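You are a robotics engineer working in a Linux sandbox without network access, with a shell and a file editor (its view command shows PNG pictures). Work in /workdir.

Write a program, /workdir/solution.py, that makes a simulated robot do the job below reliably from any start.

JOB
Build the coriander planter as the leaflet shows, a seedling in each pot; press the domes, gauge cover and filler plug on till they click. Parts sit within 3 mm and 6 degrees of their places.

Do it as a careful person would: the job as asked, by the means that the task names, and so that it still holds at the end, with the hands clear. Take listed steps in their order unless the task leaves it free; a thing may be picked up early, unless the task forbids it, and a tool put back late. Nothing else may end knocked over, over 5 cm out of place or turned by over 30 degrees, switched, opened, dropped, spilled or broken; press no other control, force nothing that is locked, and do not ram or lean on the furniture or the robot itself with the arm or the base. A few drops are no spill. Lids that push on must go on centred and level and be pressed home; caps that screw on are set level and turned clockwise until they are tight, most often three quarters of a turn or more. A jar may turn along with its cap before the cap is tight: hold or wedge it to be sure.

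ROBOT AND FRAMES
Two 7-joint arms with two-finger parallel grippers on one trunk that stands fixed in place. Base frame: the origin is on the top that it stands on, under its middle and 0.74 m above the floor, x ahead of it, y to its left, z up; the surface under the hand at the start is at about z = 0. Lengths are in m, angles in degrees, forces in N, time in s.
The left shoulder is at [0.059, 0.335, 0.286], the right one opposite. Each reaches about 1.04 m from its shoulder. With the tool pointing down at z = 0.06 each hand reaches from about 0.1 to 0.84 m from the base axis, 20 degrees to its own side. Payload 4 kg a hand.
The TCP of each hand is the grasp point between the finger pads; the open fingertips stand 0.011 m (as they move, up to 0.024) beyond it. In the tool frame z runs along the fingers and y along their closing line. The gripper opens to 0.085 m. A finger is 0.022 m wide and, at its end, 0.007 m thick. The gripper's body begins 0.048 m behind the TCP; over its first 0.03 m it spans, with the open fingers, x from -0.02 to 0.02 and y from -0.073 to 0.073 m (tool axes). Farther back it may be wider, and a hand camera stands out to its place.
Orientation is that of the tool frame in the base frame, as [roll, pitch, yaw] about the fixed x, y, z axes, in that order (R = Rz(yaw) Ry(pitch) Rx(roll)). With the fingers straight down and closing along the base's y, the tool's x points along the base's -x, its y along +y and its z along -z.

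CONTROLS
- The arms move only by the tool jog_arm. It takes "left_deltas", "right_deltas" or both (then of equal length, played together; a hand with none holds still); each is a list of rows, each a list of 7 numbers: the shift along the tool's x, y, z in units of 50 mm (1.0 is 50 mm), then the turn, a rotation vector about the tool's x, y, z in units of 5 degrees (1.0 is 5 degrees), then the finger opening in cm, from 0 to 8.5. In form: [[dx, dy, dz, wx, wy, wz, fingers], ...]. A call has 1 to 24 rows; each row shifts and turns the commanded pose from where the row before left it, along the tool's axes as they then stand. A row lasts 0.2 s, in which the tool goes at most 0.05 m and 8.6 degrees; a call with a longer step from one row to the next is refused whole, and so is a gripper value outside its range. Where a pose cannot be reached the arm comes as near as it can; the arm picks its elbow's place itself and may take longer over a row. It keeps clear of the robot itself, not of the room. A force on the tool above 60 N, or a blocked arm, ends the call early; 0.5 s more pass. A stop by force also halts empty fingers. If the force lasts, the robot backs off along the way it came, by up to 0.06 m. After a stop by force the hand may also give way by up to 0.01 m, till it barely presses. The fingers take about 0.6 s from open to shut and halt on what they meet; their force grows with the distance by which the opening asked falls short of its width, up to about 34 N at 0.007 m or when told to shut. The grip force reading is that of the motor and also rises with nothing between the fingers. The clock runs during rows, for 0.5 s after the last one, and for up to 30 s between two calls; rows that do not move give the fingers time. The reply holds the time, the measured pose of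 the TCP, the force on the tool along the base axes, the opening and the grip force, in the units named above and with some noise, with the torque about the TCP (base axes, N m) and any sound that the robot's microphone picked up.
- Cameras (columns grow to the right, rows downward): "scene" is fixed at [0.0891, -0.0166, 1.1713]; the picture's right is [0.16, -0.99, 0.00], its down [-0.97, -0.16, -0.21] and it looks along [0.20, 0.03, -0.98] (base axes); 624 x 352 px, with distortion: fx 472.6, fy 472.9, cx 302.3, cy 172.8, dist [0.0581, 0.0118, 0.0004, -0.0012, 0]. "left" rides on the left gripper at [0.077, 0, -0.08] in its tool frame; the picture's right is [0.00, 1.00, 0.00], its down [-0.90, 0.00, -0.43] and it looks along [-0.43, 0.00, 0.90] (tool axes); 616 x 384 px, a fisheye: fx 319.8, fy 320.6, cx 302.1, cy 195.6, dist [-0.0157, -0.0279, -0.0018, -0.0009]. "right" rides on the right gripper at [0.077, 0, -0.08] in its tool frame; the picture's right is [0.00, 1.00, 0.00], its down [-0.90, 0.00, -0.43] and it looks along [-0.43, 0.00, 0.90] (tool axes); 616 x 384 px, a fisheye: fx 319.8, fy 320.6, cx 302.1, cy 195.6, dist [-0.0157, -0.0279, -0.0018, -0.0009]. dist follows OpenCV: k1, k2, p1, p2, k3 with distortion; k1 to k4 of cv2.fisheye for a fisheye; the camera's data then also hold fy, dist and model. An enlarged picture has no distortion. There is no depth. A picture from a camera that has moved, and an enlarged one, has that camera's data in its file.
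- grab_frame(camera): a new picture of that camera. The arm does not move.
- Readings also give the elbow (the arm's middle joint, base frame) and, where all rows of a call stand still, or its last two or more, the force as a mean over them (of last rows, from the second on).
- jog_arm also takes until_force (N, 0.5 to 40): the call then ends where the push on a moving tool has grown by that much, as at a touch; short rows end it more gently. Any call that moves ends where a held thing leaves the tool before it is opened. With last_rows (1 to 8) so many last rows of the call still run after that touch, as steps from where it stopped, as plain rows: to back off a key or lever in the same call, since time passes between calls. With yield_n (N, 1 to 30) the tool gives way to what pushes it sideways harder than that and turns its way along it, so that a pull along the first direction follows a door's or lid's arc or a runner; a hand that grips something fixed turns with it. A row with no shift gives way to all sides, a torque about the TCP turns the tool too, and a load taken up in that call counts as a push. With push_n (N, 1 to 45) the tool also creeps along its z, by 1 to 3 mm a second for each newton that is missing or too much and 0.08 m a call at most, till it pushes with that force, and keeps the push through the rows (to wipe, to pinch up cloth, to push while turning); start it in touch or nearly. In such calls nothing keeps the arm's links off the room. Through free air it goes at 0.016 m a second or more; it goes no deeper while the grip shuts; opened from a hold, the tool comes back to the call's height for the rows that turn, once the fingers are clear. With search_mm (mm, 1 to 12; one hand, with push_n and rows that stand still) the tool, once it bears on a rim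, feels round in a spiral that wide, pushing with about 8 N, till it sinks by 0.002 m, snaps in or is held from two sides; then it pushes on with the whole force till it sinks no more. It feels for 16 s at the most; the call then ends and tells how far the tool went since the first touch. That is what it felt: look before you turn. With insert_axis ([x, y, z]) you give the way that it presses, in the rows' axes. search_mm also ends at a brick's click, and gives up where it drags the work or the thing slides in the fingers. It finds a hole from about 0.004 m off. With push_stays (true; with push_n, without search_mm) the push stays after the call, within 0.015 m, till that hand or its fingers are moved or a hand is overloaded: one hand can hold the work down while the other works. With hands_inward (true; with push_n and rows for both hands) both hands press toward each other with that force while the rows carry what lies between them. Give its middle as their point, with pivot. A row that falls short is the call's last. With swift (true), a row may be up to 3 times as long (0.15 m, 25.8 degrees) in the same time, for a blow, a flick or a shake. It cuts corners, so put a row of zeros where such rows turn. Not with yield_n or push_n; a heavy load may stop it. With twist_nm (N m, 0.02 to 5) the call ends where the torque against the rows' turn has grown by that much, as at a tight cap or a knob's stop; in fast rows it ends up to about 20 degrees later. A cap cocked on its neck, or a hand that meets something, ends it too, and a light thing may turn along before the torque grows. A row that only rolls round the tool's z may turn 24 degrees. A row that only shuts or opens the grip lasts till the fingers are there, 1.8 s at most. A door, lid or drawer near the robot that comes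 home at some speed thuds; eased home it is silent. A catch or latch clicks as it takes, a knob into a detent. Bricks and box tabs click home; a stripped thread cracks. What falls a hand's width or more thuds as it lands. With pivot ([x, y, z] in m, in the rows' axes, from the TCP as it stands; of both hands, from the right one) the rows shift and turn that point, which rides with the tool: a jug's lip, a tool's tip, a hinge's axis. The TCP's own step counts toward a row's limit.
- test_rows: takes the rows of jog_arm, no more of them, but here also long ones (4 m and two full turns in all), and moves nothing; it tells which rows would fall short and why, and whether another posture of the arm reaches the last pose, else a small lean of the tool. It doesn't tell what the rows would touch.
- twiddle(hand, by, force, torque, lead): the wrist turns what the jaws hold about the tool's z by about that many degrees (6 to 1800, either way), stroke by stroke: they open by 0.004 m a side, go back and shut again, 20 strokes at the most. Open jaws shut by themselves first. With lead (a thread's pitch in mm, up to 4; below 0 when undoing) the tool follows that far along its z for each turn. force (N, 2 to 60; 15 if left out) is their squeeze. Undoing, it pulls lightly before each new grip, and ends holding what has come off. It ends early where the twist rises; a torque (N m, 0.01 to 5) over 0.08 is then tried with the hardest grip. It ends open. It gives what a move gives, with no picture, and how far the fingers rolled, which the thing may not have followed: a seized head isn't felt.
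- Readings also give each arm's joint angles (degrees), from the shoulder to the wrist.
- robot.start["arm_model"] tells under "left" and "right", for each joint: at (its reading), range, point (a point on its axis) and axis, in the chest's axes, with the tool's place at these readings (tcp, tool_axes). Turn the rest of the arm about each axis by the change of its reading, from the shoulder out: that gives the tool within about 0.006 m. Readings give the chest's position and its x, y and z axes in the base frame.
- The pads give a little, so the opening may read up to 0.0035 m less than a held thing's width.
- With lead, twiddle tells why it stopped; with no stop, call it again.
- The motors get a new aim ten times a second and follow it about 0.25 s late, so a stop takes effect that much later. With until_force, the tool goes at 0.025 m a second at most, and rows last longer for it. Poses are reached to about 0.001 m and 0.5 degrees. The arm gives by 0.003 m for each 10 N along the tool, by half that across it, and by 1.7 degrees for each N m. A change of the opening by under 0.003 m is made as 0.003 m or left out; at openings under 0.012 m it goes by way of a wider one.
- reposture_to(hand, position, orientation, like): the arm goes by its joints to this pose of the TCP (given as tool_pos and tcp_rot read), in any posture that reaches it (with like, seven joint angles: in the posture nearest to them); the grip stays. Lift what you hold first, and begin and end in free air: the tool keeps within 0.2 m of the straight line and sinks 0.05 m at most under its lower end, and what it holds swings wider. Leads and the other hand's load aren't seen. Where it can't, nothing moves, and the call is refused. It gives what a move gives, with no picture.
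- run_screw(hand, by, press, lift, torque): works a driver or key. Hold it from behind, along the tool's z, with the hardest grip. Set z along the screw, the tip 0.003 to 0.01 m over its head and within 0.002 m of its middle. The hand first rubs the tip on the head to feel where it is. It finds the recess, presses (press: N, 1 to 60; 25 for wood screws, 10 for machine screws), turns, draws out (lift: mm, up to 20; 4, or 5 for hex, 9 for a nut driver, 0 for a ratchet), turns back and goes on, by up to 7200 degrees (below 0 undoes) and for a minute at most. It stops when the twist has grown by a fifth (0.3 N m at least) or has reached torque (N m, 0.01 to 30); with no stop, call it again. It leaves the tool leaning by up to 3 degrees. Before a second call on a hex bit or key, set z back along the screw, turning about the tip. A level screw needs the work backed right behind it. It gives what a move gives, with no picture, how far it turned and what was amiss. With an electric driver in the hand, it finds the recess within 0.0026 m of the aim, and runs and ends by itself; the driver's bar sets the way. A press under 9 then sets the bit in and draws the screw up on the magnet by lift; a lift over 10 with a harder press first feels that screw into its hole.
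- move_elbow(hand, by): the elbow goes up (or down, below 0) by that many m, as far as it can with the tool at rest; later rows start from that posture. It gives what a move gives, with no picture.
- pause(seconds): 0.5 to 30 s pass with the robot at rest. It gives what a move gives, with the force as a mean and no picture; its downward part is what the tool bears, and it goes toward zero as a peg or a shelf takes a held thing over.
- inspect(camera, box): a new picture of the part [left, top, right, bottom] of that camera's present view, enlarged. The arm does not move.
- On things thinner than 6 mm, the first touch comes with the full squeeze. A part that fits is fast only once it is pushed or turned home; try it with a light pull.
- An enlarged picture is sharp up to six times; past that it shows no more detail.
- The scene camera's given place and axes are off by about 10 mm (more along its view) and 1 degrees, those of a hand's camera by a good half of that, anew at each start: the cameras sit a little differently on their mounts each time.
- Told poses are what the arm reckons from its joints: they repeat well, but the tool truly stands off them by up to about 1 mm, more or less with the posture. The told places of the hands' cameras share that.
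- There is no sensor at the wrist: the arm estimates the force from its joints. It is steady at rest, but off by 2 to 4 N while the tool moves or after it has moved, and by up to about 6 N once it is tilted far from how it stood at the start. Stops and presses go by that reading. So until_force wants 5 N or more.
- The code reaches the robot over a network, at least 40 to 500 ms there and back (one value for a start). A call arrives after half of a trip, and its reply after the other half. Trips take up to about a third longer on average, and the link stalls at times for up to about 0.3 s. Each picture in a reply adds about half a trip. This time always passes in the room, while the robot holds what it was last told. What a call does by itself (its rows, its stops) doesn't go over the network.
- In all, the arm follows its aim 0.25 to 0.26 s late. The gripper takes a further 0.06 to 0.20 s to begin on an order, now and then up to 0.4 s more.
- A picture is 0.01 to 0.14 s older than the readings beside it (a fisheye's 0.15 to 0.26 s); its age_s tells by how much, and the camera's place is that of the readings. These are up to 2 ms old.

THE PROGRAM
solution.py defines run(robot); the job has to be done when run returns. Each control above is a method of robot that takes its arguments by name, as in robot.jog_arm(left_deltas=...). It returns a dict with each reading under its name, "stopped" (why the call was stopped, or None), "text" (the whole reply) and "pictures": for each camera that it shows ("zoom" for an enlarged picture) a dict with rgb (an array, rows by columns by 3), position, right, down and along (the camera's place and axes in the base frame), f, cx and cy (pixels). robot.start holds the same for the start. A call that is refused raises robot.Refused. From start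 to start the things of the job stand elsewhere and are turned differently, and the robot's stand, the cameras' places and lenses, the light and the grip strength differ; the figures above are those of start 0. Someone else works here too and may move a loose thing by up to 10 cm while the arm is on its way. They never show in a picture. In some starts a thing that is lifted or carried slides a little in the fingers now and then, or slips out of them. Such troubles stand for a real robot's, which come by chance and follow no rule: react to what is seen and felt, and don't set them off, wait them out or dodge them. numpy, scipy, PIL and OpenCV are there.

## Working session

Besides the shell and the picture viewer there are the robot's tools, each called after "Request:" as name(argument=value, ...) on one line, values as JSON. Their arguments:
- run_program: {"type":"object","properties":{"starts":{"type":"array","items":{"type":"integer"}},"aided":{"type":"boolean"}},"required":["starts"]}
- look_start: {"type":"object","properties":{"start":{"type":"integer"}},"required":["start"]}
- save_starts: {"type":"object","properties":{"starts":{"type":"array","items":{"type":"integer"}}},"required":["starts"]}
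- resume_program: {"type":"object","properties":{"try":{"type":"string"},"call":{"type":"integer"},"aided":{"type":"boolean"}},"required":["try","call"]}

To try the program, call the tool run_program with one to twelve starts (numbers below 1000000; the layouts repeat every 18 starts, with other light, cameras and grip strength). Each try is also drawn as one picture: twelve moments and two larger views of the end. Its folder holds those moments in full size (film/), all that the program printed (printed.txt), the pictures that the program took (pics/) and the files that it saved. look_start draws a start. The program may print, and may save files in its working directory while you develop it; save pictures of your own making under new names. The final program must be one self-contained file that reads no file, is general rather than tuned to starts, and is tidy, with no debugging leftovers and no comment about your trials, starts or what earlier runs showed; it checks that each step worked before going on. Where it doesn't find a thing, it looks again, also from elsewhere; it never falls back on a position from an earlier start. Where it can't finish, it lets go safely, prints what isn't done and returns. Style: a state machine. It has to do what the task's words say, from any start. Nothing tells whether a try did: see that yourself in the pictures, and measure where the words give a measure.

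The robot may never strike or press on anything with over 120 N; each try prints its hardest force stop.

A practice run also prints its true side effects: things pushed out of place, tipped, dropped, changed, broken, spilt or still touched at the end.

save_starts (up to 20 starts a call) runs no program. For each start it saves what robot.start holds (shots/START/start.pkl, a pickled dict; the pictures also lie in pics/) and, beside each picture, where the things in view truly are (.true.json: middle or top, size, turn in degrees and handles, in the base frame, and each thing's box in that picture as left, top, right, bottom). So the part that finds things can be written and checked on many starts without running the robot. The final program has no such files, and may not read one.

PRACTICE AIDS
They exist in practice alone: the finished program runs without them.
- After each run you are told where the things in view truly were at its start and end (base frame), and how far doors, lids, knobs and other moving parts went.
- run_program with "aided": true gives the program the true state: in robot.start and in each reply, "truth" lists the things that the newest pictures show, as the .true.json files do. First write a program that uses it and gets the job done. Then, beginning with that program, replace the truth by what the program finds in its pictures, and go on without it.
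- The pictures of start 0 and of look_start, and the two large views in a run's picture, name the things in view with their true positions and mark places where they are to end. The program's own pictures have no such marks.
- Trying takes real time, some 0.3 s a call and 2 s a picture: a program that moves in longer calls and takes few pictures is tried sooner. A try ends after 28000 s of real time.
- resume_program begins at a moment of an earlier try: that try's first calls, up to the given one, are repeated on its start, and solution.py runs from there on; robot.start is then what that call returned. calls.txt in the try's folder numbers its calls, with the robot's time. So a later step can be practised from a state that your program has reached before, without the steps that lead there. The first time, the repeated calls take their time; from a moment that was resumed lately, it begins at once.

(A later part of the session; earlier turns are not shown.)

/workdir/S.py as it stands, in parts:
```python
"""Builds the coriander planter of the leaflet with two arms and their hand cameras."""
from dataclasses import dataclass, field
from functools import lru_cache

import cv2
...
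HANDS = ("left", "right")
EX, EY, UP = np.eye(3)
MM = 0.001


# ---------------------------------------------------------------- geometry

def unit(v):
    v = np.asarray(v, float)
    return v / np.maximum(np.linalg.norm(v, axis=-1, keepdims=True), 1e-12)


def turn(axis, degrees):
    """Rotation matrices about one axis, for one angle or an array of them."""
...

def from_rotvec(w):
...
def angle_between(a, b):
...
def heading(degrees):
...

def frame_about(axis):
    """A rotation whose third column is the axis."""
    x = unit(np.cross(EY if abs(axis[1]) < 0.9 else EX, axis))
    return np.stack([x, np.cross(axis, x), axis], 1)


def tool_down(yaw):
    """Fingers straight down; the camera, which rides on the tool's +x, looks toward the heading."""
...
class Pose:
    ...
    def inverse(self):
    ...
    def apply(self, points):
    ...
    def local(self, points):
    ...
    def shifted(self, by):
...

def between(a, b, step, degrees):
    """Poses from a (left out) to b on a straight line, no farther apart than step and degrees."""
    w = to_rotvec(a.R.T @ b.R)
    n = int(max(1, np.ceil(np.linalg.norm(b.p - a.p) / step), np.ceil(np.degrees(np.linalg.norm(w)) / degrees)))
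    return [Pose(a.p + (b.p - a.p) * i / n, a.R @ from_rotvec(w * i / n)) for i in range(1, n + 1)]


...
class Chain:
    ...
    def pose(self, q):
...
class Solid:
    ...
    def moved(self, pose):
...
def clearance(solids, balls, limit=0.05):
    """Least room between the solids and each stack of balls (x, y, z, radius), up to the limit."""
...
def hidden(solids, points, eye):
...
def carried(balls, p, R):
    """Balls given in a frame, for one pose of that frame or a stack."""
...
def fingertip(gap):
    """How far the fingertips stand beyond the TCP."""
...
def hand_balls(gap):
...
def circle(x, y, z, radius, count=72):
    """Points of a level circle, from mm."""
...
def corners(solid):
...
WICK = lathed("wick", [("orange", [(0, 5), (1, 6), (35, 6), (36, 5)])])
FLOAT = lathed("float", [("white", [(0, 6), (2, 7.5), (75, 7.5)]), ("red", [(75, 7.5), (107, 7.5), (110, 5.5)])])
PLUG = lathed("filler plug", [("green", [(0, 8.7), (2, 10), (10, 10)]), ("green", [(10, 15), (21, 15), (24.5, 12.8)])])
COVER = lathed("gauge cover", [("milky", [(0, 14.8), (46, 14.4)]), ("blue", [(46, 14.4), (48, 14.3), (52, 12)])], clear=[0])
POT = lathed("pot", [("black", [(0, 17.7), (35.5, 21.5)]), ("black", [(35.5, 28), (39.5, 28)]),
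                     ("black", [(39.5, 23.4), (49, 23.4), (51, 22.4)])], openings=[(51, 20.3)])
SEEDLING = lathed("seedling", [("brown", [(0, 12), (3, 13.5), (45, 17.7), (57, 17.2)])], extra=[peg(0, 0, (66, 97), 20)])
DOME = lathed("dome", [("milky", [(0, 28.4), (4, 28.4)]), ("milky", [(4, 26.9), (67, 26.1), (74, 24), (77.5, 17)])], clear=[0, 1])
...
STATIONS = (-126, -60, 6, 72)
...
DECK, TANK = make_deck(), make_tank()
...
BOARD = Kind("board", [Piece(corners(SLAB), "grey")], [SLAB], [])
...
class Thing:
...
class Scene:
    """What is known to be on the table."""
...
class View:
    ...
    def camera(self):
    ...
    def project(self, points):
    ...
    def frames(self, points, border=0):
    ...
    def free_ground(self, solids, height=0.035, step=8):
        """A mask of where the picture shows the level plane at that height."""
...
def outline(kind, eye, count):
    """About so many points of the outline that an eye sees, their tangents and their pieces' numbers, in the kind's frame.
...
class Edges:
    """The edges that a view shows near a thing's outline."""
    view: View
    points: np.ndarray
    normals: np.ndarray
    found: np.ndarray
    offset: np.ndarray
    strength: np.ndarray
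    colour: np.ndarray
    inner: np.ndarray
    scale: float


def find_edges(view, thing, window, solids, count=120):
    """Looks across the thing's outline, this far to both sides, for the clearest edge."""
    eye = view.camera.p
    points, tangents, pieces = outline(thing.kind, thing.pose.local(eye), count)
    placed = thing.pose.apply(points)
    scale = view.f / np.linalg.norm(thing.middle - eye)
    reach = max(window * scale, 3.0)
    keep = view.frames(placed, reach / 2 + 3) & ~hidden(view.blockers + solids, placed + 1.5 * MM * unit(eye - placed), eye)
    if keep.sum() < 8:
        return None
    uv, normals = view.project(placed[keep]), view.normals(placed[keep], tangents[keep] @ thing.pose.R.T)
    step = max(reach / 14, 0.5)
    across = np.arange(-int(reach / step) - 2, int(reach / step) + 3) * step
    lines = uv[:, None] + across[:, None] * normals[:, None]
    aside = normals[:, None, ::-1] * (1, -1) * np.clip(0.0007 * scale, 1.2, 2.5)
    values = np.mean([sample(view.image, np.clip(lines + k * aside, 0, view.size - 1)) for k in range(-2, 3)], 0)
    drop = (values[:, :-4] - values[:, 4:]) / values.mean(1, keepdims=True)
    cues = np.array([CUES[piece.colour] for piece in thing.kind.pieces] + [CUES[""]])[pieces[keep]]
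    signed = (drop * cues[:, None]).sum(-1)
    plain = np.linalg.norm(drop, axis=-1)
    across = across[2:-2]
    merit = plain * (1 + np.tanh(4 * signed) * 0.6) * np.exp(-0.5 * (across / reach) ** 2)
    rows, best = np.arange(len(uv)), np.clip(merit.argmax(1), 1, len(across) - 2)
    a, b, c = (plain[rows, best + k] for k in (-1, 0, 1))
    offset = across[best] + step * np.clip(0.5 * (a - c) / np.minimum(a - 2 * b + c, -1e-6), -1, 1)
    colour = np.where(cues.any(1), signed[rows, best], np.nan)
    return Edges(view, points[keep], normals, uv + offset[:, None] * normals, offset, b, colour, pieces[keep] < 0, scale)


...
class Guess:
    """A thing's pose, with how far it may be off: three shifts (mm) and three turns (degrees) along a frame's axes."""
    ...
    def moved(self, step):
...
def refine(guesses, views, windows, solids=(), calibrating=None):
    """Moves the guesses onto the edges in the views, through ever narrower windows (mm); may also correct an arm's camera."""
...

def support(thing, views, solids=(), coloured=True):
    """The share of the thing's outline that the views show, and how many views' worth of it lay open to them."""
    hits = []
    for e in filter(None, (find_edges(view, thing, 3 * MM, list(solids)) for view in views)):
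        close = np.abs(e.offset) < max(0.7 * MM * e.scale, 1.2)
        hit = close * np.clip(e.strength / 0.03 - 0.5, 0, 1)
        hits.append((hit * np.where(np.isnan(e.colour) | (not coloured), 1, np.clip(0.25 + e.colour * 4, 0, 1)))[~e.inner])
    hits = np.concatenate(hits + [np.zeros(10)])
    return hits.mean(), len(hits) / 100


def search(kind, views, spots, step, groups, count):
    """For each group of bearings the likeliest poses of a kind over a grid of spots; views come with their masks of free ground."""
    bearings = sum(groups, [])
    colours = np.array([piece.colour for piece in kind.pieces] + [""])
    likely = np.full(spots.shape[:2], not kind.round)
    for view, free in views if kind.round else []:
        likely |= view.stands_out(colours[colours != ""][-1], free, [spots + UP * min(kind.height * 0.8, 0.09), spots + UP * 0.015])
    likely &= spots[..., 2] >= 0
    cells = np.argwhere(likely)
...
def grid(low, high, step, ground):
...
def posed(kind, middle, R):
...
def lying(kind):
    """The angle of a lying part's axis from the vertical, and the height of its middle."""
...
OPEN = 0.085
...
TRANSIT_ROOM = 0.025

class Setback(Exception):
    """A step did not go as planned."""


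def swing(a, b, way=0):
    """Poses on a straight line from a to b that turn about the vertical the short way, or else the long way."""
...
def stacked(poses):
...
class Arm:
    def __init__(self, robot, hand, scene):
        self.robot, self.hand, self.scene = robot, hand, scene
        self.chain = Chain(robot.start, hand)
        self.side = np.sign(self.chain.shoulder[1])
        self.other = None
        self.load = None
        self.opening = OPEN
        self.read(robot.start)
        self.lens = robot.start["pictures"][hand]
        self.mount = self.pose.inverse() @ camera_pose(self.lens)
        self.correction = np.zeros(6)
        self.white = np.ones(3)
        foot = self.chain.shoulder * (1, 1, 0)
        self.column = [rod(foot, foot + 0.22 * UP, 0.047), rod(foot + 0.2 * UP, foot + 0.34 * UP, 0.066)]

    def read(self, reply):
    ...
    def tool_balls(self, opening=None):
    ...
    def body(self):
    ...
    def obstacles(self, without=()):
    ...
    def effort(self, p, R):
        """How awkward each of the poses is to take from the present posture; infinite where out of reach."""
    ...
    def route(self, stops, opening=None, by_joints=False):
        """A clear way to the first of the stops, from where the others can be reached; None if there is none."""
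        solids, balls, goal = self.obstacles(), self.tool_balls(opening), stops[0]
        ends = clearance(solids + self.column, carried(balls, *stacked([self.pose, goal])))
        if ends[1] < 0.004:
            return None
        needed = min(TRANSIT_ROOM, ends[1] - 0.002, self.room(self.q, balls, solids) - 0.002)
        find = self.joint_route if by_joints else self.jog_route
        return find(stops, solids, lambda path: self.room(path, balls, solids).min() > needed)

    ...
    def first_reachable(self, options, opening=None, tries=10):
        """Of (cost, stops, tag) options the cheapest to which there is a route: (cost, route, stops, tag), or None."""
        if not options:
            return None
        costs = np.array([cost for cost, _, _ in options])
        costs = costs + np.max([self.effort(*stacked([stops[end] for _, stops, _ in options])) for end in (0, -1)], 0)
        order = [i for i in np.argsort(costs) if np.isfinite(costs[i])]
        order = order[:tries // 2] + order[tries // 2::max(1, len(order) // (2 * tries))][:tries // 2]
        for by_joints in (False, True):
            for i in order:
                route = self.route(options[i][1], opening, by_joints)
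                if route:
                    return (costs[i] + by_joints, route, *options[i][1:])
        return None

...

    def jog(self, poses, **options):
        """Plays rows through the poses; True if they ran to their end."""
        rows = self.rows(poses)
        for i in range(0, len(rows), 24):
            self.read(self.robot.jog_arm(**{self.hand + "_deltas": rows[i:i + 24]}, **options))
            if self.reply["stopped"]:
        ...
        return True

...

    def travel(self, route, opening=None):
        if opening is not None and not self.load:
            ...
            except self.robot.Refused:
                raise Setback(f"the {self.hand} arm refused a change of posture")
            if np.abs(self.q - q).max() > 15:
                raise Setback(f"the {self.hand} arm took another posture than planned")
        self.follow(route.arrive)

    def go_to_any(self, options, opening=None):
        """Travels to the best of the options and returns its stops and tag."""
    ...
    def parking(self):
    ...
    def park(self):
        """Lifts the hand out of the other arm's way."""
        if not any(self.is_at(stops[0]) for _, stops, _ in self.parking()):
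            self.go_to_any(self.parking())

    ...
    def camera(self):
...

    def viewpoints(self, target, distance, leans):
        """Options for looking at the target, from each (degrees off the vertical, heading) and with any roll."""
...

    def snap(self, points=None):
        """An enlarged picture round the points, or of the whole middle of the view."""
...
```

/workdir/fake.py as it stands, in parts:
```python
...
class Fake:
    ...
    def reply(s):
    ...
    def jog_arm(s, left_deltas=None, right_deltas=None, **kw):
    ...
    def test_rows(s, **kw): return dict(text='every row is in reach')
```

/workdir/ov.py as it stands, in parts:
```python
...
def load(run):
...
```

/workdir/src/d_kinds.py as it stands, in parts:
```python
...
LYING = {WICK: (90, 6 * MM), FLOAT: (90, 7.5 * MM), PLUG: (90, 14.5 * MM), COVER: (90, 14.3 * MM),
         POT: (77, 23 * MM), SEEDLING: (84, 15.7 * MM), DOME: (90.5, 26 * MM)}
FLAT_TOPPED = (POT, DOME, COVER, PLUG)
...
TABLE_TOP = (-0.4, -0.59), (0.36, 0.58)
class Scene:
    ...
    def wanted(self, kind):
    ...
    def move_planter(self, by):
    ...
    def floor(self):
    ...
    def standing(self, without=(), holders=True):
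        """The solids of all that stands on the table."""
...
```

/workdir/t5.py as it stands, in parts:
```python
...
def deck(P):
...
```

View /workdir/tmp/a.png

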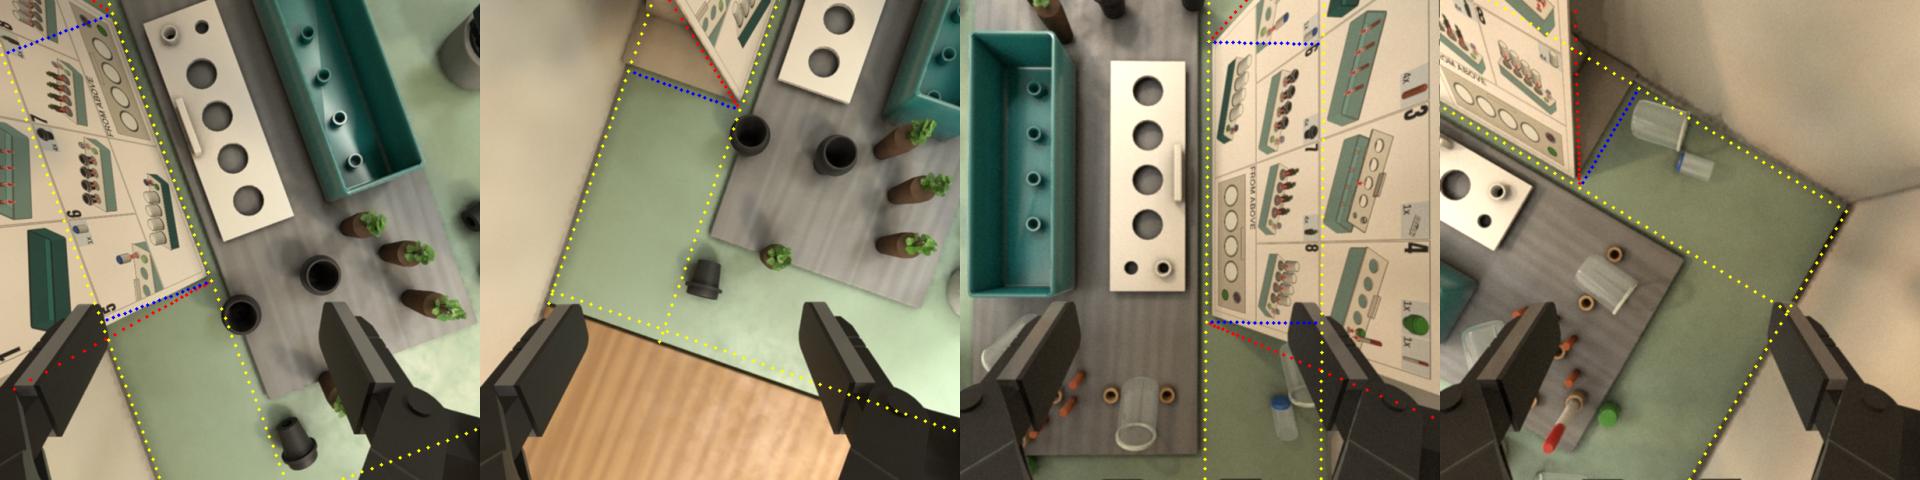

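```bash
cd /workdir && export OMP_NUM_THREADS=1 OPENBLAS_NUM_THREADS=1 && python3 - <<'EOF'
p='src/e_vision.py'; s=open(p).read()
old=s[s.index('def support('):s.index('def search(')]
new='''def support(thing, views, solids=()):
    """The share of the thing's outline that the views show, colour by colour, and how many views' worth of it lay open."""
    seen = [e for e in (find_edges(view, thing, 3 * MM, list(solids)) for view in views) if e]
    if not seen:
        return 0.0, 0.0
    hits = np.concatenate([(np.abs(e.offset) < max(0.7 * MM * e.scale, 1.2)) * np.clip(e.strength / 0.03 - 0.5, 0, 1)
                           * np.where(np.isnan(e.colour), 1, np.clip(0.25 + e.colour * 4, 0, 1)) for e in seen])
    pieces = np.concatenate([e.pieces for e in seen])
    colours = np.array([piece.colour for piece in thing.kind.pieces])[pieces[pieces >= 0]]
    groups = [hits[pieces >= 0][colours == colour] for colour in set(colours)]
    weights = [min(len(group), 25 * len(seen)) for group in groups]
    return sum(w * group.mean() for w, group in zip(weights, groups)) / (sum(weights) + 2), len(hits) / 100


'''
s=s.replace(old,new)
s=s.replace("colour, pieces[keep] < 0, scale)","colour, pieces[keep], scale)").replace("    inner: np.ndarray\n","    pieces: np.ndarray\n")
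open(p,'w').write(s)
p='src/a_geom.py'; s=open(p).read()
s=s.replace("from dataclasses import dataclass, field\n","from dataclasses import dataclass\nfrom enum import Enum\n")
s=s.replace('''def frame_about(axis):''','''def heading_of(v):
    return float(np.degrees(np.arctan2(v[1], v[0])))


def righting(a, b):
    """The least rotation that takes one direction to another."""
    return from_rotvec(unit(np.cross(a, b)) * np.radians(angle_between(a, b)))


def frame_about(axis):''')
s=s.replace('''def between(a, b, step''','''def apart(a, b):
    """The distance and the angle in degrees between two poses."""
    return np.linalg.norm(a.p - b.p), np.degrees(np.arccos(np.clip(((a.R * b.R).sum() - 1) / 2, -1, 1)))


def between(a, b, step''')
open(p,'w').write(s)
EOF
cat > src/e_x_find.py <<'EOF'


# ---------------------------------------------------------------- finding things

LIKELY, SURE = 0.45, 0.6


def bearings_of(kind):
    """The ways in which a part may rest: standing, and lying."""
    pitch, height = LYING[kind]
    return [[(np.eye(3), kind.height / 2)] + [(turn(EY, 180), kind.height / 2)] * (kind in FLAT_TOPPED),
            [(turn(UP, a) @ turn(EY, pitch), height) for a in range(0, 180 if kind is WICK else 360, 15)]]


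def is_lying(thing):
    return abs(thing.pose.axis[2]) < 0.8


def resting(thing, ground):
    """The part set down on the ground under it, as a guess."""
    kind, axis = thing.kind, thing.pose.axis
    if not kind.round:
        return Guess(thing, thing.pose, (20, 20, 0.7, 0.2, 0.2, 5))
    if is_lying(thing):
        skin, spread = thing.pose.apply(kind.skin), (20, 20, 3, 0, 8, 30)
        over = (skin[:, 2] - ground(skin)).min() + (kind is not WICK) * MM
    else:
        thing, spread = posed(kind, thing.middle, np.eye(3) if axis[2] > 0 else turn(EY, 180)), (20, 20, 0.7, 0.3, 0.3, 0)
        over = thing.middle[2] - kind.height / 2 - ground(thing.middle[None])[0]
    thing = Thing(kind, thing.pose.shifted(-UP * over))
    return Guess(thing, Pose(thing.middle, turn(UP, heading_of(axis))), spread)


def fit_resting(thing, views, ground, solids):
    """The part fitted to the views, with the belief that they give."""
    views = [view for view in views if view.frames(thing.middle, -20)]
    solids = near(solids, thing.middle, 0.15)
    for windows in ((8, 5), (3, 2, 1.5)):
        thing, = refine([resting(thing, ground)], views, windows, solids)
    share, amount = support(thing, views, solids)
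    return Thing(thing.kind, thing.pose, share * min(1.0, 0.4 + amount))


def variants(guess):
    """The pose, and the one that looks much like it with the ends changed."""
    flip = turn(UP, 180) if is_lying(guess) else turn(EY, 180)
    return [guess] + [posed(guess.kind, guess.middle, flip @ guess.pose.R)] * (guess.kind in FLAT_TOPPED)


def near(solids, point, distance):
    return [solid for solid in solids if solid.distance(point[None])[0] < distance]


def overlap(thing, solids):
    """Whether the part would reach well into any of the solids."""
    core = thing.middle + (thing.pose.apply(thing.kind.skin) - thing.middle) * 0.5
    return clearance(solids, np.c_[core, np.zeros(len(core))]) < 0


def in_plain_view(thing, views, solids):
    points = thing.points()
    return any((view.frames(points, 5) & ~hidden(view.blockers + solids, points + 0.02 * unit(view.camera.p - points), view.camera.p)).mean() > 0.85
               for view in views)


def take_stock(scene, views, low, high):
    """Brings the list of loose parts up to date between two corners, from views of that area."""
    doubted = [part for part in scene.loose if part.kind.round and ((part.middle[:2] > low) & (part.middle[:2] < high)).all()
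               and in_plain_view(part, views, scene.standing([part]))]
    found = [fit_resting(one, views, scene.ground, scene.solids([part])) for part in doubted for one in variants(part)]
    scene.loose = [part for part in scene.loose if part not in doubted]
    solids, taken = scene.solids(), scene.standing(holders=False)
    masked = [(view, view.free_ground(taken)) for view in views]
    spots = grid(low, high, 0.005, scene.ground)
    spots[clearance(taken, np.dstack([spots + 0.014 * UP, np.full(spots.shape[:2], 0.005)])[:, :, None]) < 0, 2] = -1
    for kind in LYING:
        if scene.wanted(kind):
            guesses = search(kind, masked, spots, 0.005, bearings_of(kind), min(scene.wanted(kind), len(views)) + 2)
            found += [fit_resting(one, views, scene.ground, solids) for guess in guesses for one in variants(guess)]
    for part in sorted(found, key=lambda part: -part.belief):
        missing = sum(other.kind is part.kind for other in scene.loose) < scene.wanted(part.kind)
        if part.belief > (LIKELY if missing else SURE) and not overlap(part, taken):
            scene.loose.append(part)
            taken = taken + part.solids()


def find_fixture(kind, views, low, high, height, yaws=range(0, 360, 6)):
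    """The board, the tank or the deck, roughly, from a search between two corners."""
    masked = [(view, view.free_ground([])) for view in views]
    bearings = [(turn(UP, yaw), kind.height / 2) for yaw in yaws]
    found = search(kind, masked, grid(low, high, 0.01, lambda spots: height), 0.01, [bearings], 1)
    if not found:
        raise Setback(f"the {kind.name} is not in view")
    return found[0]


def level_guess(thing, spread=20):
    return Guess(thing, thing.pose, (spread, spread, 0.5, 0.1, 0.1, spread / 4))


def right_way_round(thing, views, solids=()):
    """The tank or the deck fitted to the views, with whichever end they bear out."""
    fits = [refine([level_guess(Thing(thing.kind, thing.pose @ Pose(np.zeros(3), turn(UP, yaw))))], views, (20, 12, 7, 4, 2, 1.5), solids)[0]
            for yaw in (0, 180)]
    for fit in fits:
        fit.belief = support(fit, views, solids)[0]
    return max(fits, key=lambda fit: fit.belief)
EOF
cat > src/g_grasp.py <<'EOF'


# ---------------------------------------------------------------- ways to hold a part

# In mm: the width and the fingertips' height for a hold from above; the width and the pads' height for a slanted one.
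GRIPS = {WICK: (12, 21, 12, 24), FLOAT: (15, 82, 15, 85), PLUG: (29.4, 12, 29.4, 20), COVER: (29.3, 24, 29.5, 30),
         POT: (46.7, 41.2, 56, 37.6), SEEDLING: (35.4, 45, 35.4, 47), DOME: (53, 44, 53, 48)}
SLANTS = (0, 180) + tuple(side * slant for slant in (20, 35, 45, 55, 63, 90, 115, 135) for side in (1, -1))
STEEPEST = 64
PAD = 0.011


@dataclass
class Hold:
    """A tool pose that takes a part, the part's width there, and how far the fingers open for it."""
    tool: Pose
    width: float
    cost: float
    opening: float = OPEN


def hold_at(tip, R, width, cost):
    return Hold(Pose(tip - fingertip(width) * R[:, 2], R), width, cost)


def deck_holds(deck):
    """By the handle, or by the web between the middle holes."""
    ways = [((0, 45, 14), 0, 10, 0), ((np.mean(STATIONS[1:3]), 0, 3), 90, 26.5, 2), ((np.mean(STATIONS[2:]), 0, 3), 90, 26.5, 2.5)]
    return [hold_at(deck.pose.apply(np.array(tip) * MM), deck.pose.R @ tool_down(yaw + flip), width * MM, cost)
            for tip, yaw, width, cost in ways for flip in (0, 180)]


def holds(part):
    """Ways to hold a part; the cost tells how far it then still is from being ready for its seat."""
    if not part.kind.round:
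        return deck_holds(part)
    top_width, tip_height, side_width, pad_height = np.array(GRIPS[part.kind]) * MM
    axis = part.pose.axis
    frame = Pose(part.pose.p, turn(UP, heading_of(axis)) @ turn(EY, angle_between(axis, UP)))
    ground = part.pose.apply(part.kind.skin)[:, 2].min() + 0.003 - (part.kind is WICK) * 0.0015
    found = []
    for slant in SLANTS:
        for R in frame.R @ turn(UP, np.arange(0, 360, 15.0)) @ turn(EY, slant) @ tool_down(0):
            tilt, roll = angle_between(R[:, 2], -UP), abs(R[2, 1])
            if tilt > STEEPEST or roll > 0.6:
                continue
            if slant == 0:
                found.append(hold_at(frame.apply(tip_height * UP), R, top_width, 0))
                continue
            tip = frame.apply(pad_height * UP) + PAD * R[:, 2]
            lift = max(0, ground - (tip[2] - PAD * abs(R[2, 0]) - (side_width / 2 + 0.0115) * roll))
            back = unit(R[:, 2] - axis * (R[:, 2] @ axis)) if is_lying(part) else -UP
            lift /= max(-back[2], 0.3)
            if lift < PAD * (abs(R[:, 0] @ back) + abs(R[:, 2] @ back)) - 0.0035:
                cost = (2 if abs(slant) < STEEPEST else 5) + 2 * roll + max(0, max(tilt, abs(slant) % 90) - 50) / 25
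                found.append(hold_at(tip - lift * back, R, side_width, cost))
    return found


def hand_room(tools, width, opening, solids, floor, load=None):
    """For each tool pose, the least room round the hand on its way in and as it shuts; negative where the floor is in the way."""
    p, R = stacked(tools)
    opened = hand_balls(opening)
    balls = np.vstack([hand_balls(width), opened] + [opened - (0, 0, back, 0) for back in (0.012, 0.03, 0.055)])
    balls = carried(balls, p, R)
    return np.where(clearance(floor, balls) > 0.0003, clearance(solids, balls), -1)


def clear_holds(part, solids, floor, least=0.0015):
    """The holds for which there is room, each with the fingers' opening that suits it best."""
    clear, every = [], holds(part)
    for width in {hold.width for hold in every}:
        group = [hold for hold in every if hold.width == width]
        plays = np.array([0.008, 0.005, 0.003])
        rooms = np.array([hand_room([hold.tool for hold in group], width, width + 2 * play, solids, floor) for play in plays])
        margins = np.minimum(rooms, plays[:, None])
        for hold, margin, room in zip(group, margins.T, rooms.T):
            best = margin.argmax()
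            if margin[best] > least:
                crowding = (0.008 - margin[best]) * 200 + max(0, 0.02 - room[best]) * 25
                clear.append(Hold(hold.tool, width, hold.cost + crowding, width + 2 * plays[best]))
    return clear


def backed_off(tool, by):
    return tool.shifted(-by * tool.axis)


def free_spots(scene, reach, count=8):
    """Level spots with much room round them, nearest first to a point, each with a cost."""
    low, high = (scene.board.pose.apply((*corner, 0))[:2] for corner in TABLE_TOP)
    spots = grid(np.maximum(low + 0.1, (0.15, -1)), high - 0.1, 0.02, scene.ground).reshape(-1, 3)
    ring = spots[:, None] + 0.05 * heading(np.arange(0, 360, 30))
    spots = spots[(np.ptp(scene.ground(ring), axis=1) < MM) & (spots[:, 2] < 0.014)]
    balls = np.stack([np.c_[spots + UP * height, np.zeros(len(spots))] for height in (0.01, 0.04, 0.08)], 1)
    room = clearance(scene.standing(), balls, 0.09)
    cost = np.where(room > 0.045, (0.09 - room) * 40 + np.linalg.norm(spots - reach, axis=1) * 2, np.inf)
    chosen = []
    while len(chosen) < count and np.isfinite(cost.min()):
        chosen.append((spots[cost.argmin()], cost.min()))
        cost[np.linalg.norm(spots - chosen[-1][0], axis=1) < 0.06] = np.inf
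    return chosen


def set_down_bearing(load):
    """How a held part is best set down: its turn with the tool's yaw at zero, and the height of its middle."""
    kind, tool = load.kind, tool_down(0)
    axis = tool @ load.pose.axis
    pitch, height = LYING[kind]
    for goal, middle in ((UP, kind.height / 2), (turn(UP, heading_of(axis)) @ turn(EY, pitch) @ UP, height), (-UP, kind.height / 2)):
        if angle_between(axis, goal) < STEEPEST + 6:
            break
    return righting(axis, goal) @ tool @ load.pose.R, middle
EOF
python3 - <<'EOF'
p='src/f_arm.py'; s=open(p).read()
s=s.replace('''class Setback(Exception):
    """A step did not go as planned."""


''','')
s=s.replace("        self.white = np.ones(3)\n","")
s=s.replace("        self.load = None\n","        self.load = self.hold = None\n")
old=s[s.index('    def jog(self, poses'):s.index('    def travel(')]
new='''    def play(self, rows, **options):
        """Plays the rows; True if they ran to their end."""
        for i in range(0, len(rows), 24):
            self.read(self.robot.jog_arm(**{self.hand + "_deltas": rows[i:i + 24]}, **options))
            self.check_load()
            if self.reply["stopped"]:
                return False
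        return True

    def check_load(self):
        if self.load and self.gap < self.hold.width - 0.007:
            self.load = None
            raise Setback(f"the {self.hand} hand lost its part")

    def jog(self, poses, **options):
        return self.play(self.rows(poses), **options)

    def still(self, count, **options):
        return self.play([[0, 0, 0, 0, 0, 0, round(self.opening * 100, 3)]] * count, **options)

    def follow(self, poses):
        if poses and not (self.jog(poses + poses[-1:]) and self.is_at(poses[-1])):
            raise Setback(f"the {self.hand} arm stopped on its way ({self.reply['stopped'] or 'it fell short'})")

    def is_at(self, pose):
        distance, angle = apart(pose, self.pose)
        return distance < 0.005 and angle < 2.3

    def line(self, goal, step=0.03):
        self.follow(between(self.pose, goal, step, 7))

    def feel(self, goal, step, force):
        """Moves to the goal, unless it meets something first; True if it did not."""
        return self.jog(between(self.pose, goal, step, 3), until_force=force)

    def fingers(self, opening):
        self.opening = opening
        self.still(2)

    def would_reach(self, goal):
        """Whether the robot itself finds the straight line to the goal in reach."""
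        rows = self.rows(between(self.pose, goal, 0.02, 7))
        return "fall short" not in self.robot.test_rows(**{self.hand + "_deltas": rows})["text"]

    def held(self):
        return Thing(self.load.kind, self.pose @ self.load.pose)

'''
s=s.replace(old,new)
s=s.replace('''                raise Setback(f"the {self.hand} arm refused a change of posture")
''','''                raise Setback(f"the {self.hand} arm refused a change of posture")
            self.check_load()
''')
old=s[s.index('    def viewpoints('):s.index('    def snap(')]
new='''    def look_at(self, target, distance, leans=(0, 15, 30), without=()):
        """Brings the camera to where it has a free view of the target, leaning as little as it can, and takes a picture."""
        options, solids = [], self.scene.standing(without) + self.other.body() + self.column
        around = target + 0.04 * heading(np.arange(0, 360, 45)) + 0.02 * UP
        for lean, towards in [(lean, towards) for lean in leans for towards in range(0, 360, 60 if lean else 360)]:
            back = turn(UP, towards) @ turn(EY, lean) @ UP
            R, eye = frame_about(-back), target + distance * back
            cost = lean / 25 + 3 * hidden(solids, around, eye).mean()
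            tools = [Pose(eye, R @ turn(UP, roll)) @ self.mount.inverse() for roll in range(0, 360, 20)]
            options += [(cost + max(0, angle_between(tool.axis, -UP) - 30) / 30, [tool], None) for tool in tools]
        self.go_to_any(options, OPEN)
        return self.snap()

'''
s=s.replace(old,new)
s=s.replace('''        costs = np.array([cost for cost, _, _ in options])
''','''        costs = np.array([cost for cost, _, _ in options])
        costs[clearance(self.obstacles() + self.column, carried(self.tool_balls(opening), *stacked([o[1][0] for o in options]))) < 0.004] = np.inf
''')
s=s.replace('''        if ends[1] < 0.004:
            return None
        needed = min(TRANSIT_ROOM, ends[1] - 0.002,''','''        needed = min(TRANSIT_ROOM, end - 0.002,''').replace("ends = clearance(solids + self.column, carried(balls, *stacked([self.pose, goal])))","end = clearance(solids + self.column, carried(balls, goal.p, goal.R))")
s=s.replace('''        """Lifts the hand out of the other arm's way."""
        if not any(self.is_at(stops[0]) for _, stops, _ in self.parking()):
            self.go_to_any(self.parking())''','''        """Lifts the hand out of the other arm's way."""
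        if not any(self.is_at(stops[0]) for _, stops, _ in self.parking()):
            self.go_to_any(self.parking())''')
open(p,'w').write(s)
p='src/a_geom.py'; s=open(p).read()
s=s.replace('''MM = 0.001

''','''MM = 0.001


class Setback(Exception):
    """A step did not go as planned."""

''')
open(p,'w').write(s)
EOF
cat > src/h_job.py <<'EOF'


# ---------------------------------------------------------------- the job

State = Enum("State", "SURVEY CHOOSE SEARCH APPROACH GRASP RESET CARRY INSERT PRESS VERIFY RECOVER REVIEW DONE")

HOVER = 0.07
MOST_SETBACKS = 30
SURVEY_SPOTS = ((0.12, 0.40), (-0.11, 0.42), (-0.16, 0.14), (0.10, 0.14))


class Job:
    """The state machine: each state is a method that returns the next state."""

    def __init__(self, robot):
        self.scene = Scene()
        self.arms = [Arm(robot, hand, self.scene) for hand in HANDS]
        self.arms[0].other, self.arms[1].other = self.arms[::-1]
        self.arm, self.seat, self.part, self.view = self.arms[0], None, None, None
        self.shunned, self.last_seen, self.sweep = [], {}, []
        self.setbacks = 0

    def run(self):
        state = State.SURVEY
        while state is not State.DONE:
            try:
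                state = getattr(self, state.name.lower())()
            except Setback as setback:
                self.setbacks += 1
                print(f"{state.name.lower()}: {setback}")
                state = State.RECOVER if self.setbacks < MOST_SETBACKS else State.DONE
        self.finish()

    def use(self, arm):
        self.arm = arm
        arm.other.park()

    # Getting to know the table.

    def survey(self):
        views = []
        for arm in self.arms:
            self.use(arm)
            self.calibrate(arm)
            for x, y in SURVEY_SPOTS:
                views.append(arm.look_at(self.scene.board.pose.apply((x, y * arm.side, 0)), 0.44, (0, 12, 24)))
        take_stock(self.scene, views, *self.table_top())
        return State.CHOOSE

    def table_top(self):
        return [self.scene.board.pose.apply((*corner, 0))[:2] for corner in TABLE_TOP]

    def calibrate(self, arm):
        """Finds board, tank and deck, and from several views of them how the hand's camera sits."""
        scene = self.scene
        views = [arm.look_at(np.array([0.36, y * arm.side, 0]), 0.44, (0, 12)) for y in (0.2, -0.03)]
        for x, z, yaw in ((0.38, 0.2, 100), (0.36, 0.28, 180), (0.38, 0.22, 260)):
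            arm.go_to_any([(0, [Pose(np.array([x, -0.04, z]), tool_down(yaw - 40 * arm.side))], None)], OPEN)
            views.append(arm.snap())
        if scene.board is None:
            area = (0.15, -0.3), (0.6, 0.3)
            fixtures = [find_fixture(BOARD, views, *area, 0, range(-6, 7, 2))] + [find_fixture(kind, views, *area, 0.012) for kind in (TANK, DECK)]
        else:
            fixtures = [scene.board, scene.seats[0].part, scene.loose[0]]
        for windows in ((20, 12, 7, 4, 2), (4, 2, 1.5, 1.5)):
            fixtures = refine([level_guess(fixture) for fixture in fixtures], views, windows, calibrating=arm)
            fixtures[1:] = [right_way_round(fixture, views) for fixture in fixtures[1:]]
        scene.board, scene.seats[0].part, scene.loose = fixtures[0], fixtures[1], [fixtures[2]]

    def look_round(self, point, leans=(0, 15, 30)):
        """Takes stock of what lies round a point."""
        nearby = [part for part in self.scene.loose if np.linalg.norm(part.middle - point) < 0.05]
        self.view = self.arm.look_at(point * (1, 1, 0) + 0.02 * UP, 0.3, leans, nearby)
        low, high = self.table_top()
        take_stock(self.scene, [self.view], np.maximum(point[:2] - 0.14, low), np.minimum(point[:2] + 0.14, high))

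    # Picking a part.

    def choose(self):
        self.seat = next((seat for seat in self.scene.seats if seat.part is None), None)
        if self.seat is None:
            return State.REVIEW
        parts = [part for part in self.scene.loose if part.kind is self.seat.kind]
        if not parts:
            return State.SEARCH
        self.sweep = []
        best = self.easiest(parts) or self.easiest([other for other in self.scene.loose if other not in parts and other.kind.round
                                                    and any(near(other.solids(), part.middle, 0.09) for part in parts)])
        if best is None:
            raise Setback(f"no {self.seat.kind.name} can be taken")
        arm, self.part = best
        self.use(arm)
        return State.APPROACH

    def options(self, arm, part):
        """The arm's ways to take the part, as (cost, stops, hold)."""
        options = []
        for hold in clear_holds(part, self.scene.standing([part]) + arm.column + arm.other.column, self.scene.floor()):
            failures = [apart(hold.tool, tool) for who, tool in self.shunned if who is arm]
            cost = hold.cost + sum(2 for distance, angle in failures if distance < 0.03 and angle < 25)
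            options.append((cost, [backed_off(hold.tool, HOVER), hold.tool], hold))
        return options

    def easiest(self, parts):
        """The arm and the part that go best together, or None."""
        choices = []
        for part in parts:
            for arm in self.arms:
                options = self.options(arm, part)
                if options:
                    costs = np.array([option[0] for option in options]) + arm.effort(*stacked([option[2].tool for option in options]))
                    across = max(0, -arm.side * part.middle[1]) * 5
                    choices.append((costs.min() + across + 0.3 * (arm is not self.arm) + 10 * max(0, SURE - part.belief), arm, part))
        choices = [choice for choice in choices if np.isfinite(choice[0])]
        return min(choices, key=lambda choice: choice[0])[1:] if choices else None

    def search(self):
        """Looks over the table spot by spot, beginning where such a part was last seen."""
        if not self.sweep:
            low, high = self.table_top()
            spots = grid(low + 0.1, high - 0.03, 0.18, lambda spots: 0).reshape(-1, 3)
            hint = self.last_seen.get(self.seat.kind, self.scene.board.middle)
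            self.sweep = [hint] + sorted(spots, key=lambda spot: np.linalg.norm(spot - hint))
        spot = self.sweep.pop(0)
        self.use(self.arms[int(spot[1] < 0)])
        self.look_round(spot)
        if not self.sweep:
            self.setbacks += MOST_SETBACKS // 3
            raise Setback(f"no {self.seat.kind.name} found")
        return State.CHOOSE

    def approach(self):
        """Looks at the part from nearby, as it may have been moved."""
        kind, expected = self.part.kind, self.part.middle
        self.last_seen[kind] = expected
        if kind is DECK:
            self.view = self.arm.look_at(expected, 0.36, without=[self.part])
            self.part.pose = right_way_round(self.part, [self.view], self.scene.standing([self.part])).pose
            return State.GRASP
        self.look_round(expected)
        found = [part for part in self.scene.loose if part.kind is kind and np.linalg.norm(part.middle - expected) < 0.025]
        if not found:
            return State.CHOOSE
        self.part = found[0]
        return State.GRASP

    def grasp(self):
        arm, part, scene = self.arm, self.part, self.scene
        options = self.options(arm, part)
        if not options:
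            return State.CHOOSE
        self.shunned.append((arm, min(options, key=lambda option: option[0])[2].tool))
        _, hold = arm.go_to_any(options, OPEN)
        self.shunned[-1] = (arm, hold.tool)
        fit = fit_resting(part, [self.view, arm.snap(part.points())], scene.ground, scene.solids([part]))
        if fit.belief < LIKELY - 0.1:
            return State.APPROACH
        part.pose = fit.pose
        options = [option for option in self.options(arm, part) if apart(option[2].tool, hold.tool)[1] < 25]
        if not options:
            return State.CHOOSE
        hold = min(options, key=lambda option: option[0] + apart(option[2].tool, hold.tool)[1] / 5)[2]
        arm.opening = hold.opening
        arm.line(backed_off(hold.tool, HOVER - 0.015))
        if not arm.would_reach(hold.tool):
            raise Setback(f"the {part.kind.name} is out of reach this way")
        if not arm.feel(hold.tool, 0.005, 9) or apart(arm.pose, hold.tool)[0] > 0.003:
            raise Setback(f"the hand met something on its way to the {part.kind.name}")
        arm.fingers(0)
        if not -0.0055 < arm.gap - hold.width < 0.004:
            raise Setback(f"the fingers missed the {part.kind.name}")
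        scene.loose.remove(part)
        arm.hold, arm.load = hold, Thing(part.kind, hold.tool.inverse() @ part.pose)
        arm.line(arm.pose.shifted(0.05 * UP), 0.012)
        self.shunned.pop()
        ready = part.kind is self.seat.kind and angle_between(arm.load.pose.axis, -UP) < 10
        return State.CARRY if ready else State.RESET

    # Bringing it somewhere.

    def in_hand(self, view, solids):
        """Measures where the part sits in the fingers."""
        arm = self.arm
        pads = arm.pose @ Pose(UP * (fingertip(arm.gap) - PAD), np.eye(3))
        fit, = refine([Guess(arm.held(), pads, (3, 0.7, 2, 0.7, 4, 0.7))], [view], (5, 3, 2, 1.2, 0.8), solids)
        fit.belief = support(fit, [view], solids)[0]
        arm.load = Thing(fit.kind, arm.pose.inverse() @ fit.pose, fit.belief)

    def tool_for(self, goal):
        """The tool pose, nearest to the present one, that puts the held part at the goal."""
        arm = self.arm
        held = arm.held().pose
        return Pose(goal.p, righting(held.axis, goal.axis) @ held.R if arm.load.kind.round else goal.R) @ arm.load.pose.inverse()

    def placings(self, goals, hover):
        """Options for putting the held part at any of the (cost, pose) goals with room to let go."""
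        arm = self.arm
        tools = [goal @ arm.load.pose.inverse() for _, goal in goals]
        rooms = hand_room(tools, arm.hold.width, arm.hold.width + 0.008, self.scene.standing([self.scene.carrier()] * 0) + arm.column, self.scene.floor())
        return [(cost + max(0, 0.012 - room) * 120, [tool.shifted(hover * UP), tool], goal)
                for (cost, goal), tool, room in zip(goals, tools, rooms) if room > 0.0005]

    def let_go(self):
        arm = self.arm
        part = arm.held()
        arm.load = None
        arm.fingers(min(OPEN, arm.gap + 0.011))
        arm.line(backed_off(arm.pose, HOVER), 0.015)
        return part

    def reset(self):
        """Stands the part on a free spot, or lays it there, so that it can be taken again in a better way."""
        arm, scene = self.arm, self.scene
        R, height = set_down_bearing(arm.load)
        goals = [(cost, posed(arm.load.kind, spot + height * UP, turn(UP, yaw) @ R).pose)
                 for spot, cost in free_spots(scene, (arm.pose.p + scene.carrier().pose.p) / 2) for yaw in range(0, 360, 20)]
        _, goal = arm.go_to_any(self.placings(goals, 0.05))
        self.in_hand(arm.snap(arm.held().points()), [])
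        arm.line(self.tool_for(goal.shifted(0.006 * UP)), 0.015)
        arm.feel(self.tool_for(goal.shifted(-0.004 * UP)), MM, 5)
        self.part = self.let_go()
        self.part.belief = 1.0
        scene.loose.append(self.part)
        return State.CHOOSE

    def carry(self):
        """Brings the part over its seat and lines it up by sight."""
        arm, seat, scene = self.arm, self.seat, self.scene
        goals = []
        for yaw in range(0, 360, 15) if seat.kind.round else [0]:
            goal = seat.pose(self.release_height()) @ Pose(np.zeros(3), turn(UP, yaw))
            eye = (goal.shifted(seat.entry * MM * UP) @ arm.load.pose.inverse() @ arm.mount).p
            ring = seat.pose(seat.entry + 2).apply(circle(0, 0, 0, 20, 12))
            goals.append((2 * hidden(scene.standing(), ring, eye).mean(), goal))
        arm.go_to_any(self.placings(goals, (seat.free + 30) * MM))
        self.locate_seat(arm.snap())
        self.in_hand(arm.snap(arm.held().points()), [])
        arm.line(self.tool_for(seat.pose(seat.free + 12)), 0.015)
        return State.INSERT

    def release_height(self):
        return 3.5 if self.seat.kind is SEEDLING else 0

    def locate_seat(self, view):
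        """Corrects the planter's pose, and that of the pot that takes the part, from a view."""
        scene, host = self.scene, self.seat.host.part
        carrier, held = scene.carrier(), self.arm.held().solids() if self.arm.load else []
        solids = scene.standing([carrier, scene.seats[0].part]) + held
        fit, = refine([Guess(carrier, carrier.pose, (3, 3, 1, 0.2, 0.2, 0.7))], [view], (5, 3, 1.5, 1), solids)
        fit.belief = support(fit, [view], solids)[0]
        scene.move_planter(fit.pose @ carrier.pose.inverse())
        if host.kind.round:
            solids = scene.standing([host]) + held
            host.pose = refine([Guess(host, host.pose, (1, 1, 0.5, 0.3, 0.3, 0))], [view], (2, 1.2, 0.8), solids)[0].pose

    def height_over_seat(self):
        return self.seat.pose().local(self.arm.held().pose.p)[2] / MM

    def insert(self):
        arm, seat = self.arm, self.seat
        if seat.free > seat.entry:
            arm.feel(self.tool_for(seat.pose(seat.entry + 10)), 0.005, 7)
        view = arm.snap()
        self.locate_seat(view)
        self.in_hand(view, self.scene.standing())
        arm.line(self.tool_for(seat.pose(seat.entry + 3)), 0.005)
        arm.feel(self.tool_for(seat.pose(self.release_height() - 2 * (seat.kind is not SEEDLING))), 0.0015, 6)
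        if self.height_over_seat() > self.release_height() + 3:
            arm.still(5, push_n=12, search_mm=4)
        if seat.clicks:
            arm.still(12, push_n=28)
        part = self.let_go()
        seat.part = Thing(seat.kind, seat.pose())
        return State.VERIFY

    def verify(self):
        arm, seat = self.arm, self.seat
        view = arm.snap()
        part = seat.part
        solids = self.scene.standing([part] + [self.scene.seats[0].part] * (part.kind is DECK))
        fit, = refine([Guess(part, part.pose, (2, 2, 2, 2, 2, 0 if part.kind.round else 1))], [view], (4, 2, 1.2), solids)
        fit.belief = support(fit, [view], solids)[0]
        self.checked = fit
        if not self.scene.wanted(seat.kind):
            self.scene.loose = [other for other in self.scene.loose if other.kind is not seat.kind]
        return State.CHOOSE

    def recover(self):
        arm = self.arm
        if arm.load:
            arm.jog(between(arm.pose, arm.pose.shifted(0.05 * UP), 0.015, 5))
            return State.RESET
        arm.fingers(min(OPEN, arm.gap + 0.012))
        arm.jog(between(arm.pose, backed_off(arm.pose, 0.05), 0.015, 5))
        return State.CHOOSE if self.scene.board else State.SURVEY

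    def review(self):
        return State.DONE

    def finish(self):
        for arm in self.arms:
            try:
                arm.park()
            except Setback:
                pass
        left = [seat.kind.name for seat in self.scene.seats if seat.part is None]
        print("Not fitted: " + ", ".join(left) if left else "The planter is built.")


def run(robot):
    Job(robot).run()
EOF
cat > x_debug.py <<'EOF'

# ---- debugging hooks
import time, pickle, traceback, sys as _sys
_LOG = open('log.txt', 'w')
_T0 = time.process_time(); _N = [0]; _J = []
def log(*a):
    j = _J[0] if _J else None
    print(f"[{max(x.reply['time_s'] for x in j.arms) if j else 0:6.1f} c{_N[0]} cpu{time.process_time()-_T0:.0f}]", *a, file=_LOG, flush=True)
def mm(v): return np.round(np.asarray(v)*1000, 1).tolist()
def desc(t): return f"{t.kind.name}@{np.round(t.middle*1000).astype(int).tolist()} ax{np.round(t.pose.axis,2).tolist()} b{t.belief:.2f}"
class _Robot:
    def __init__(s, r): s.r = r; s.start = r.start; s.Refused = r.Refused; s.pics = []
    def __getattr__(s, name):
        def call(**kw):
            _N[0] += 1
            rep = getattr(s.r, name)(**kw)
            opts = {k: v for k, v in kw.items() if not k.endswith('deltas') and k not in ('like','position','orientation','box','camera')}
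            h = 'left' if 'left_deltas' in kw else 'right' if 'right_deltas' in kw else kw.get('hand')
            if name == 'inspect': s.pics.append(_N[0])
            extra = [l for l in rep['text'].split('\n') if not l.startswith(('left_', 'right_', 'time_s', 'chest', 'Picture', 'pictures'))] if name != 'inspect' else ''
            if h and h+'_tool_pos' in rep and (opts or rep['stopped'] or extra):
                log('   ', name, opts, mm(rep[h+'_tool_pos']), 'F', rep[h+'_contact_force'], 'gap', rep[h+'_finger_gap'], rep['stopped'] or '', ' '.join(extra)[:300])
            elif name == 'test_rows' and 'fall short' in rep['text']: log('   ', rep['text'][:300])
            return rep
        return call
def overlay(view, things, name, solids=()):
    im = np.clip((view.image[:, :, ::-1]-10)*max(1, 110/view.image.mean()), 0, 255).astype(np.uint8).copy()
    for k, t in enumerate(things):
        P = t.pose.apply(outline(t.kind, t.pose.local(view.camera.p), 100 if t.kind.round else 300)[0])
        for u, v in view.project(P[~hidden(view.blockers+list(solids), P, view.camera.p)]):
            if abs(u) < 3000 and abs(v) < 3000: cv2.circle(im, (int(u*8), int(v*8)), 7, [(0,0,255),(255,0,255),(0,255,255)][k%3], -1, cv2.LINE_AA, 3)
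    cv2.imwrite(f'o{_N[0]:03d}_{name}.jpg', im, [cv2.IMWRITE_JPEG_QUALITY, 88])
def _wrap(cls, name, after=None, before=None):
    f = getattr(cls, name)
    def g(self, *a, **k):
        if before: before(self, *a)
        try: r = f(self, *a, **k)
        except Setback as e:
            if name in [s.name.lower() for s in State]: log('SETBACK', name, e)
            raise
        if after: after(self, r, *a)
        return r
    setattr(cls, name, g)
for _s in State:
    if hasattr(Job, _s.name.lower()): _wrap(Job, _s.name.lower(), before=lambda j, n=_s.name: log(n, j.arm.hand, (desc(j.part) if n in ('APPROACH','GRASP') else '')))
def _dump(j): pickle.dump(dict(board=(j.scene.board.pose.p, j.scene.board.pose.R), fitted=[(s.part.pose.p, s.part.pose.R) if s.part else None for s in j.scene.seats],
    loose=[(t.kind.name, t.pose.p, t.pose.R, t.belief) for t in j.scene.loose], cor={a.hand: a.correction for a in j.arms}, q={a.hand: a.q for a in j.arms}), open(f'scene{_N[0]:03d}.pkl', 'wb'))
_wrap(Job, 'survey', lambda j, r: (_dump(j), log('\n  '.join(desc(t) for t in [j.scene.board, j.scene.seats[0].part]+sorted(j.scene.loose, key=lambda t: t.kind.name)), [(mm(a.correction[:3]), np.degrees(a.correction[3:]).round(2).tolist()) for a in j.arms])))
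_wrap(Job, 'look_round', lambda j, r, *a: overlay(j.view, [t for t in j.scene.loose if j.view.frames(t.middle)], 'look'))
_wrap(Job, 'grasp', lambda j, r: j.arm.load and log('    held', desc(j.part), 'gap', mm(j.arm.gap), 'w', mm(j.arm.hold.width), 'open', mm(j.arm.hold.opening), f'cost {j.arm.hold.cost:.1f} tilt {angle_between(j.arm.pose.axis,-UP):.0f} slant {angle_between(j.arm.load.pose.axis,-UP):.0f}', 'foot', mm(j.arm.load.pose.p), 'ax', j.arm.load.pose.axis.round(3)))
_wrap(Job, 'in_hand', lambda j, r, v, *a: (log('    in hand foot', mm(j.arm.load.pose.p), 'ax', j.arm.load.pose.axis.round(3), f'b{j.arm.load.belief:.2f}'), overlay(v, [j.arm.held()]+([j.seat.host.part] if j.seat and j.seat.host.part else []), 'hand')))
_wrap(Job, 'locate_seat', lambda j, r, *a: log('    seat', mm(j.seat.pose().p), f'yaw {heading_of(j.scene.carrier().pose.R[:,0]):.2f}'))
_wrap(Job, 'let_go', before=lambda j: log('    let go', mm(j.arm.held().pose.p), 'rel seat', mm(j.seat.pose().local(j.arm.held().pose.p))))
_wrap(Job, 'verify', lambda j, r: (log('    check', mm(j.seat.pose().local(j.checked.pose.p)), f'tilt {angle_between(j.checked.pose.axis,UP):.1f} b{j.checked.belief:.2f}'), _dump(j)))
def run(robot):
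    j = Job(_Robot(robot)); _J.append(j)
    try: j.run()
    except Exception: log(traceback.format_exc()); print(traceback.format_exc()[-600:])
    log('END setbacks', j.setbacks)
EOF
python3 build.py x_debug.py && python3 -c "import S" && python3 -m pyflakes S.py; cat build.py
```

```text
import sys, glob
parts = sorted(glob.glob('/workdir/src/[a-z]_*.py'))
def source(extra=None): return ''.join(open(f).read() for f in parts + ([extra] if extra else []))
if __name__ == '__main__':
    open('/workdir/solution.py', 'w').write(source(sys.argv[1] if len(sys.argv) > 1 else None))
    open('/workdir/S.py', 'w').write(source())
python3.13: No module named pyflakes
```

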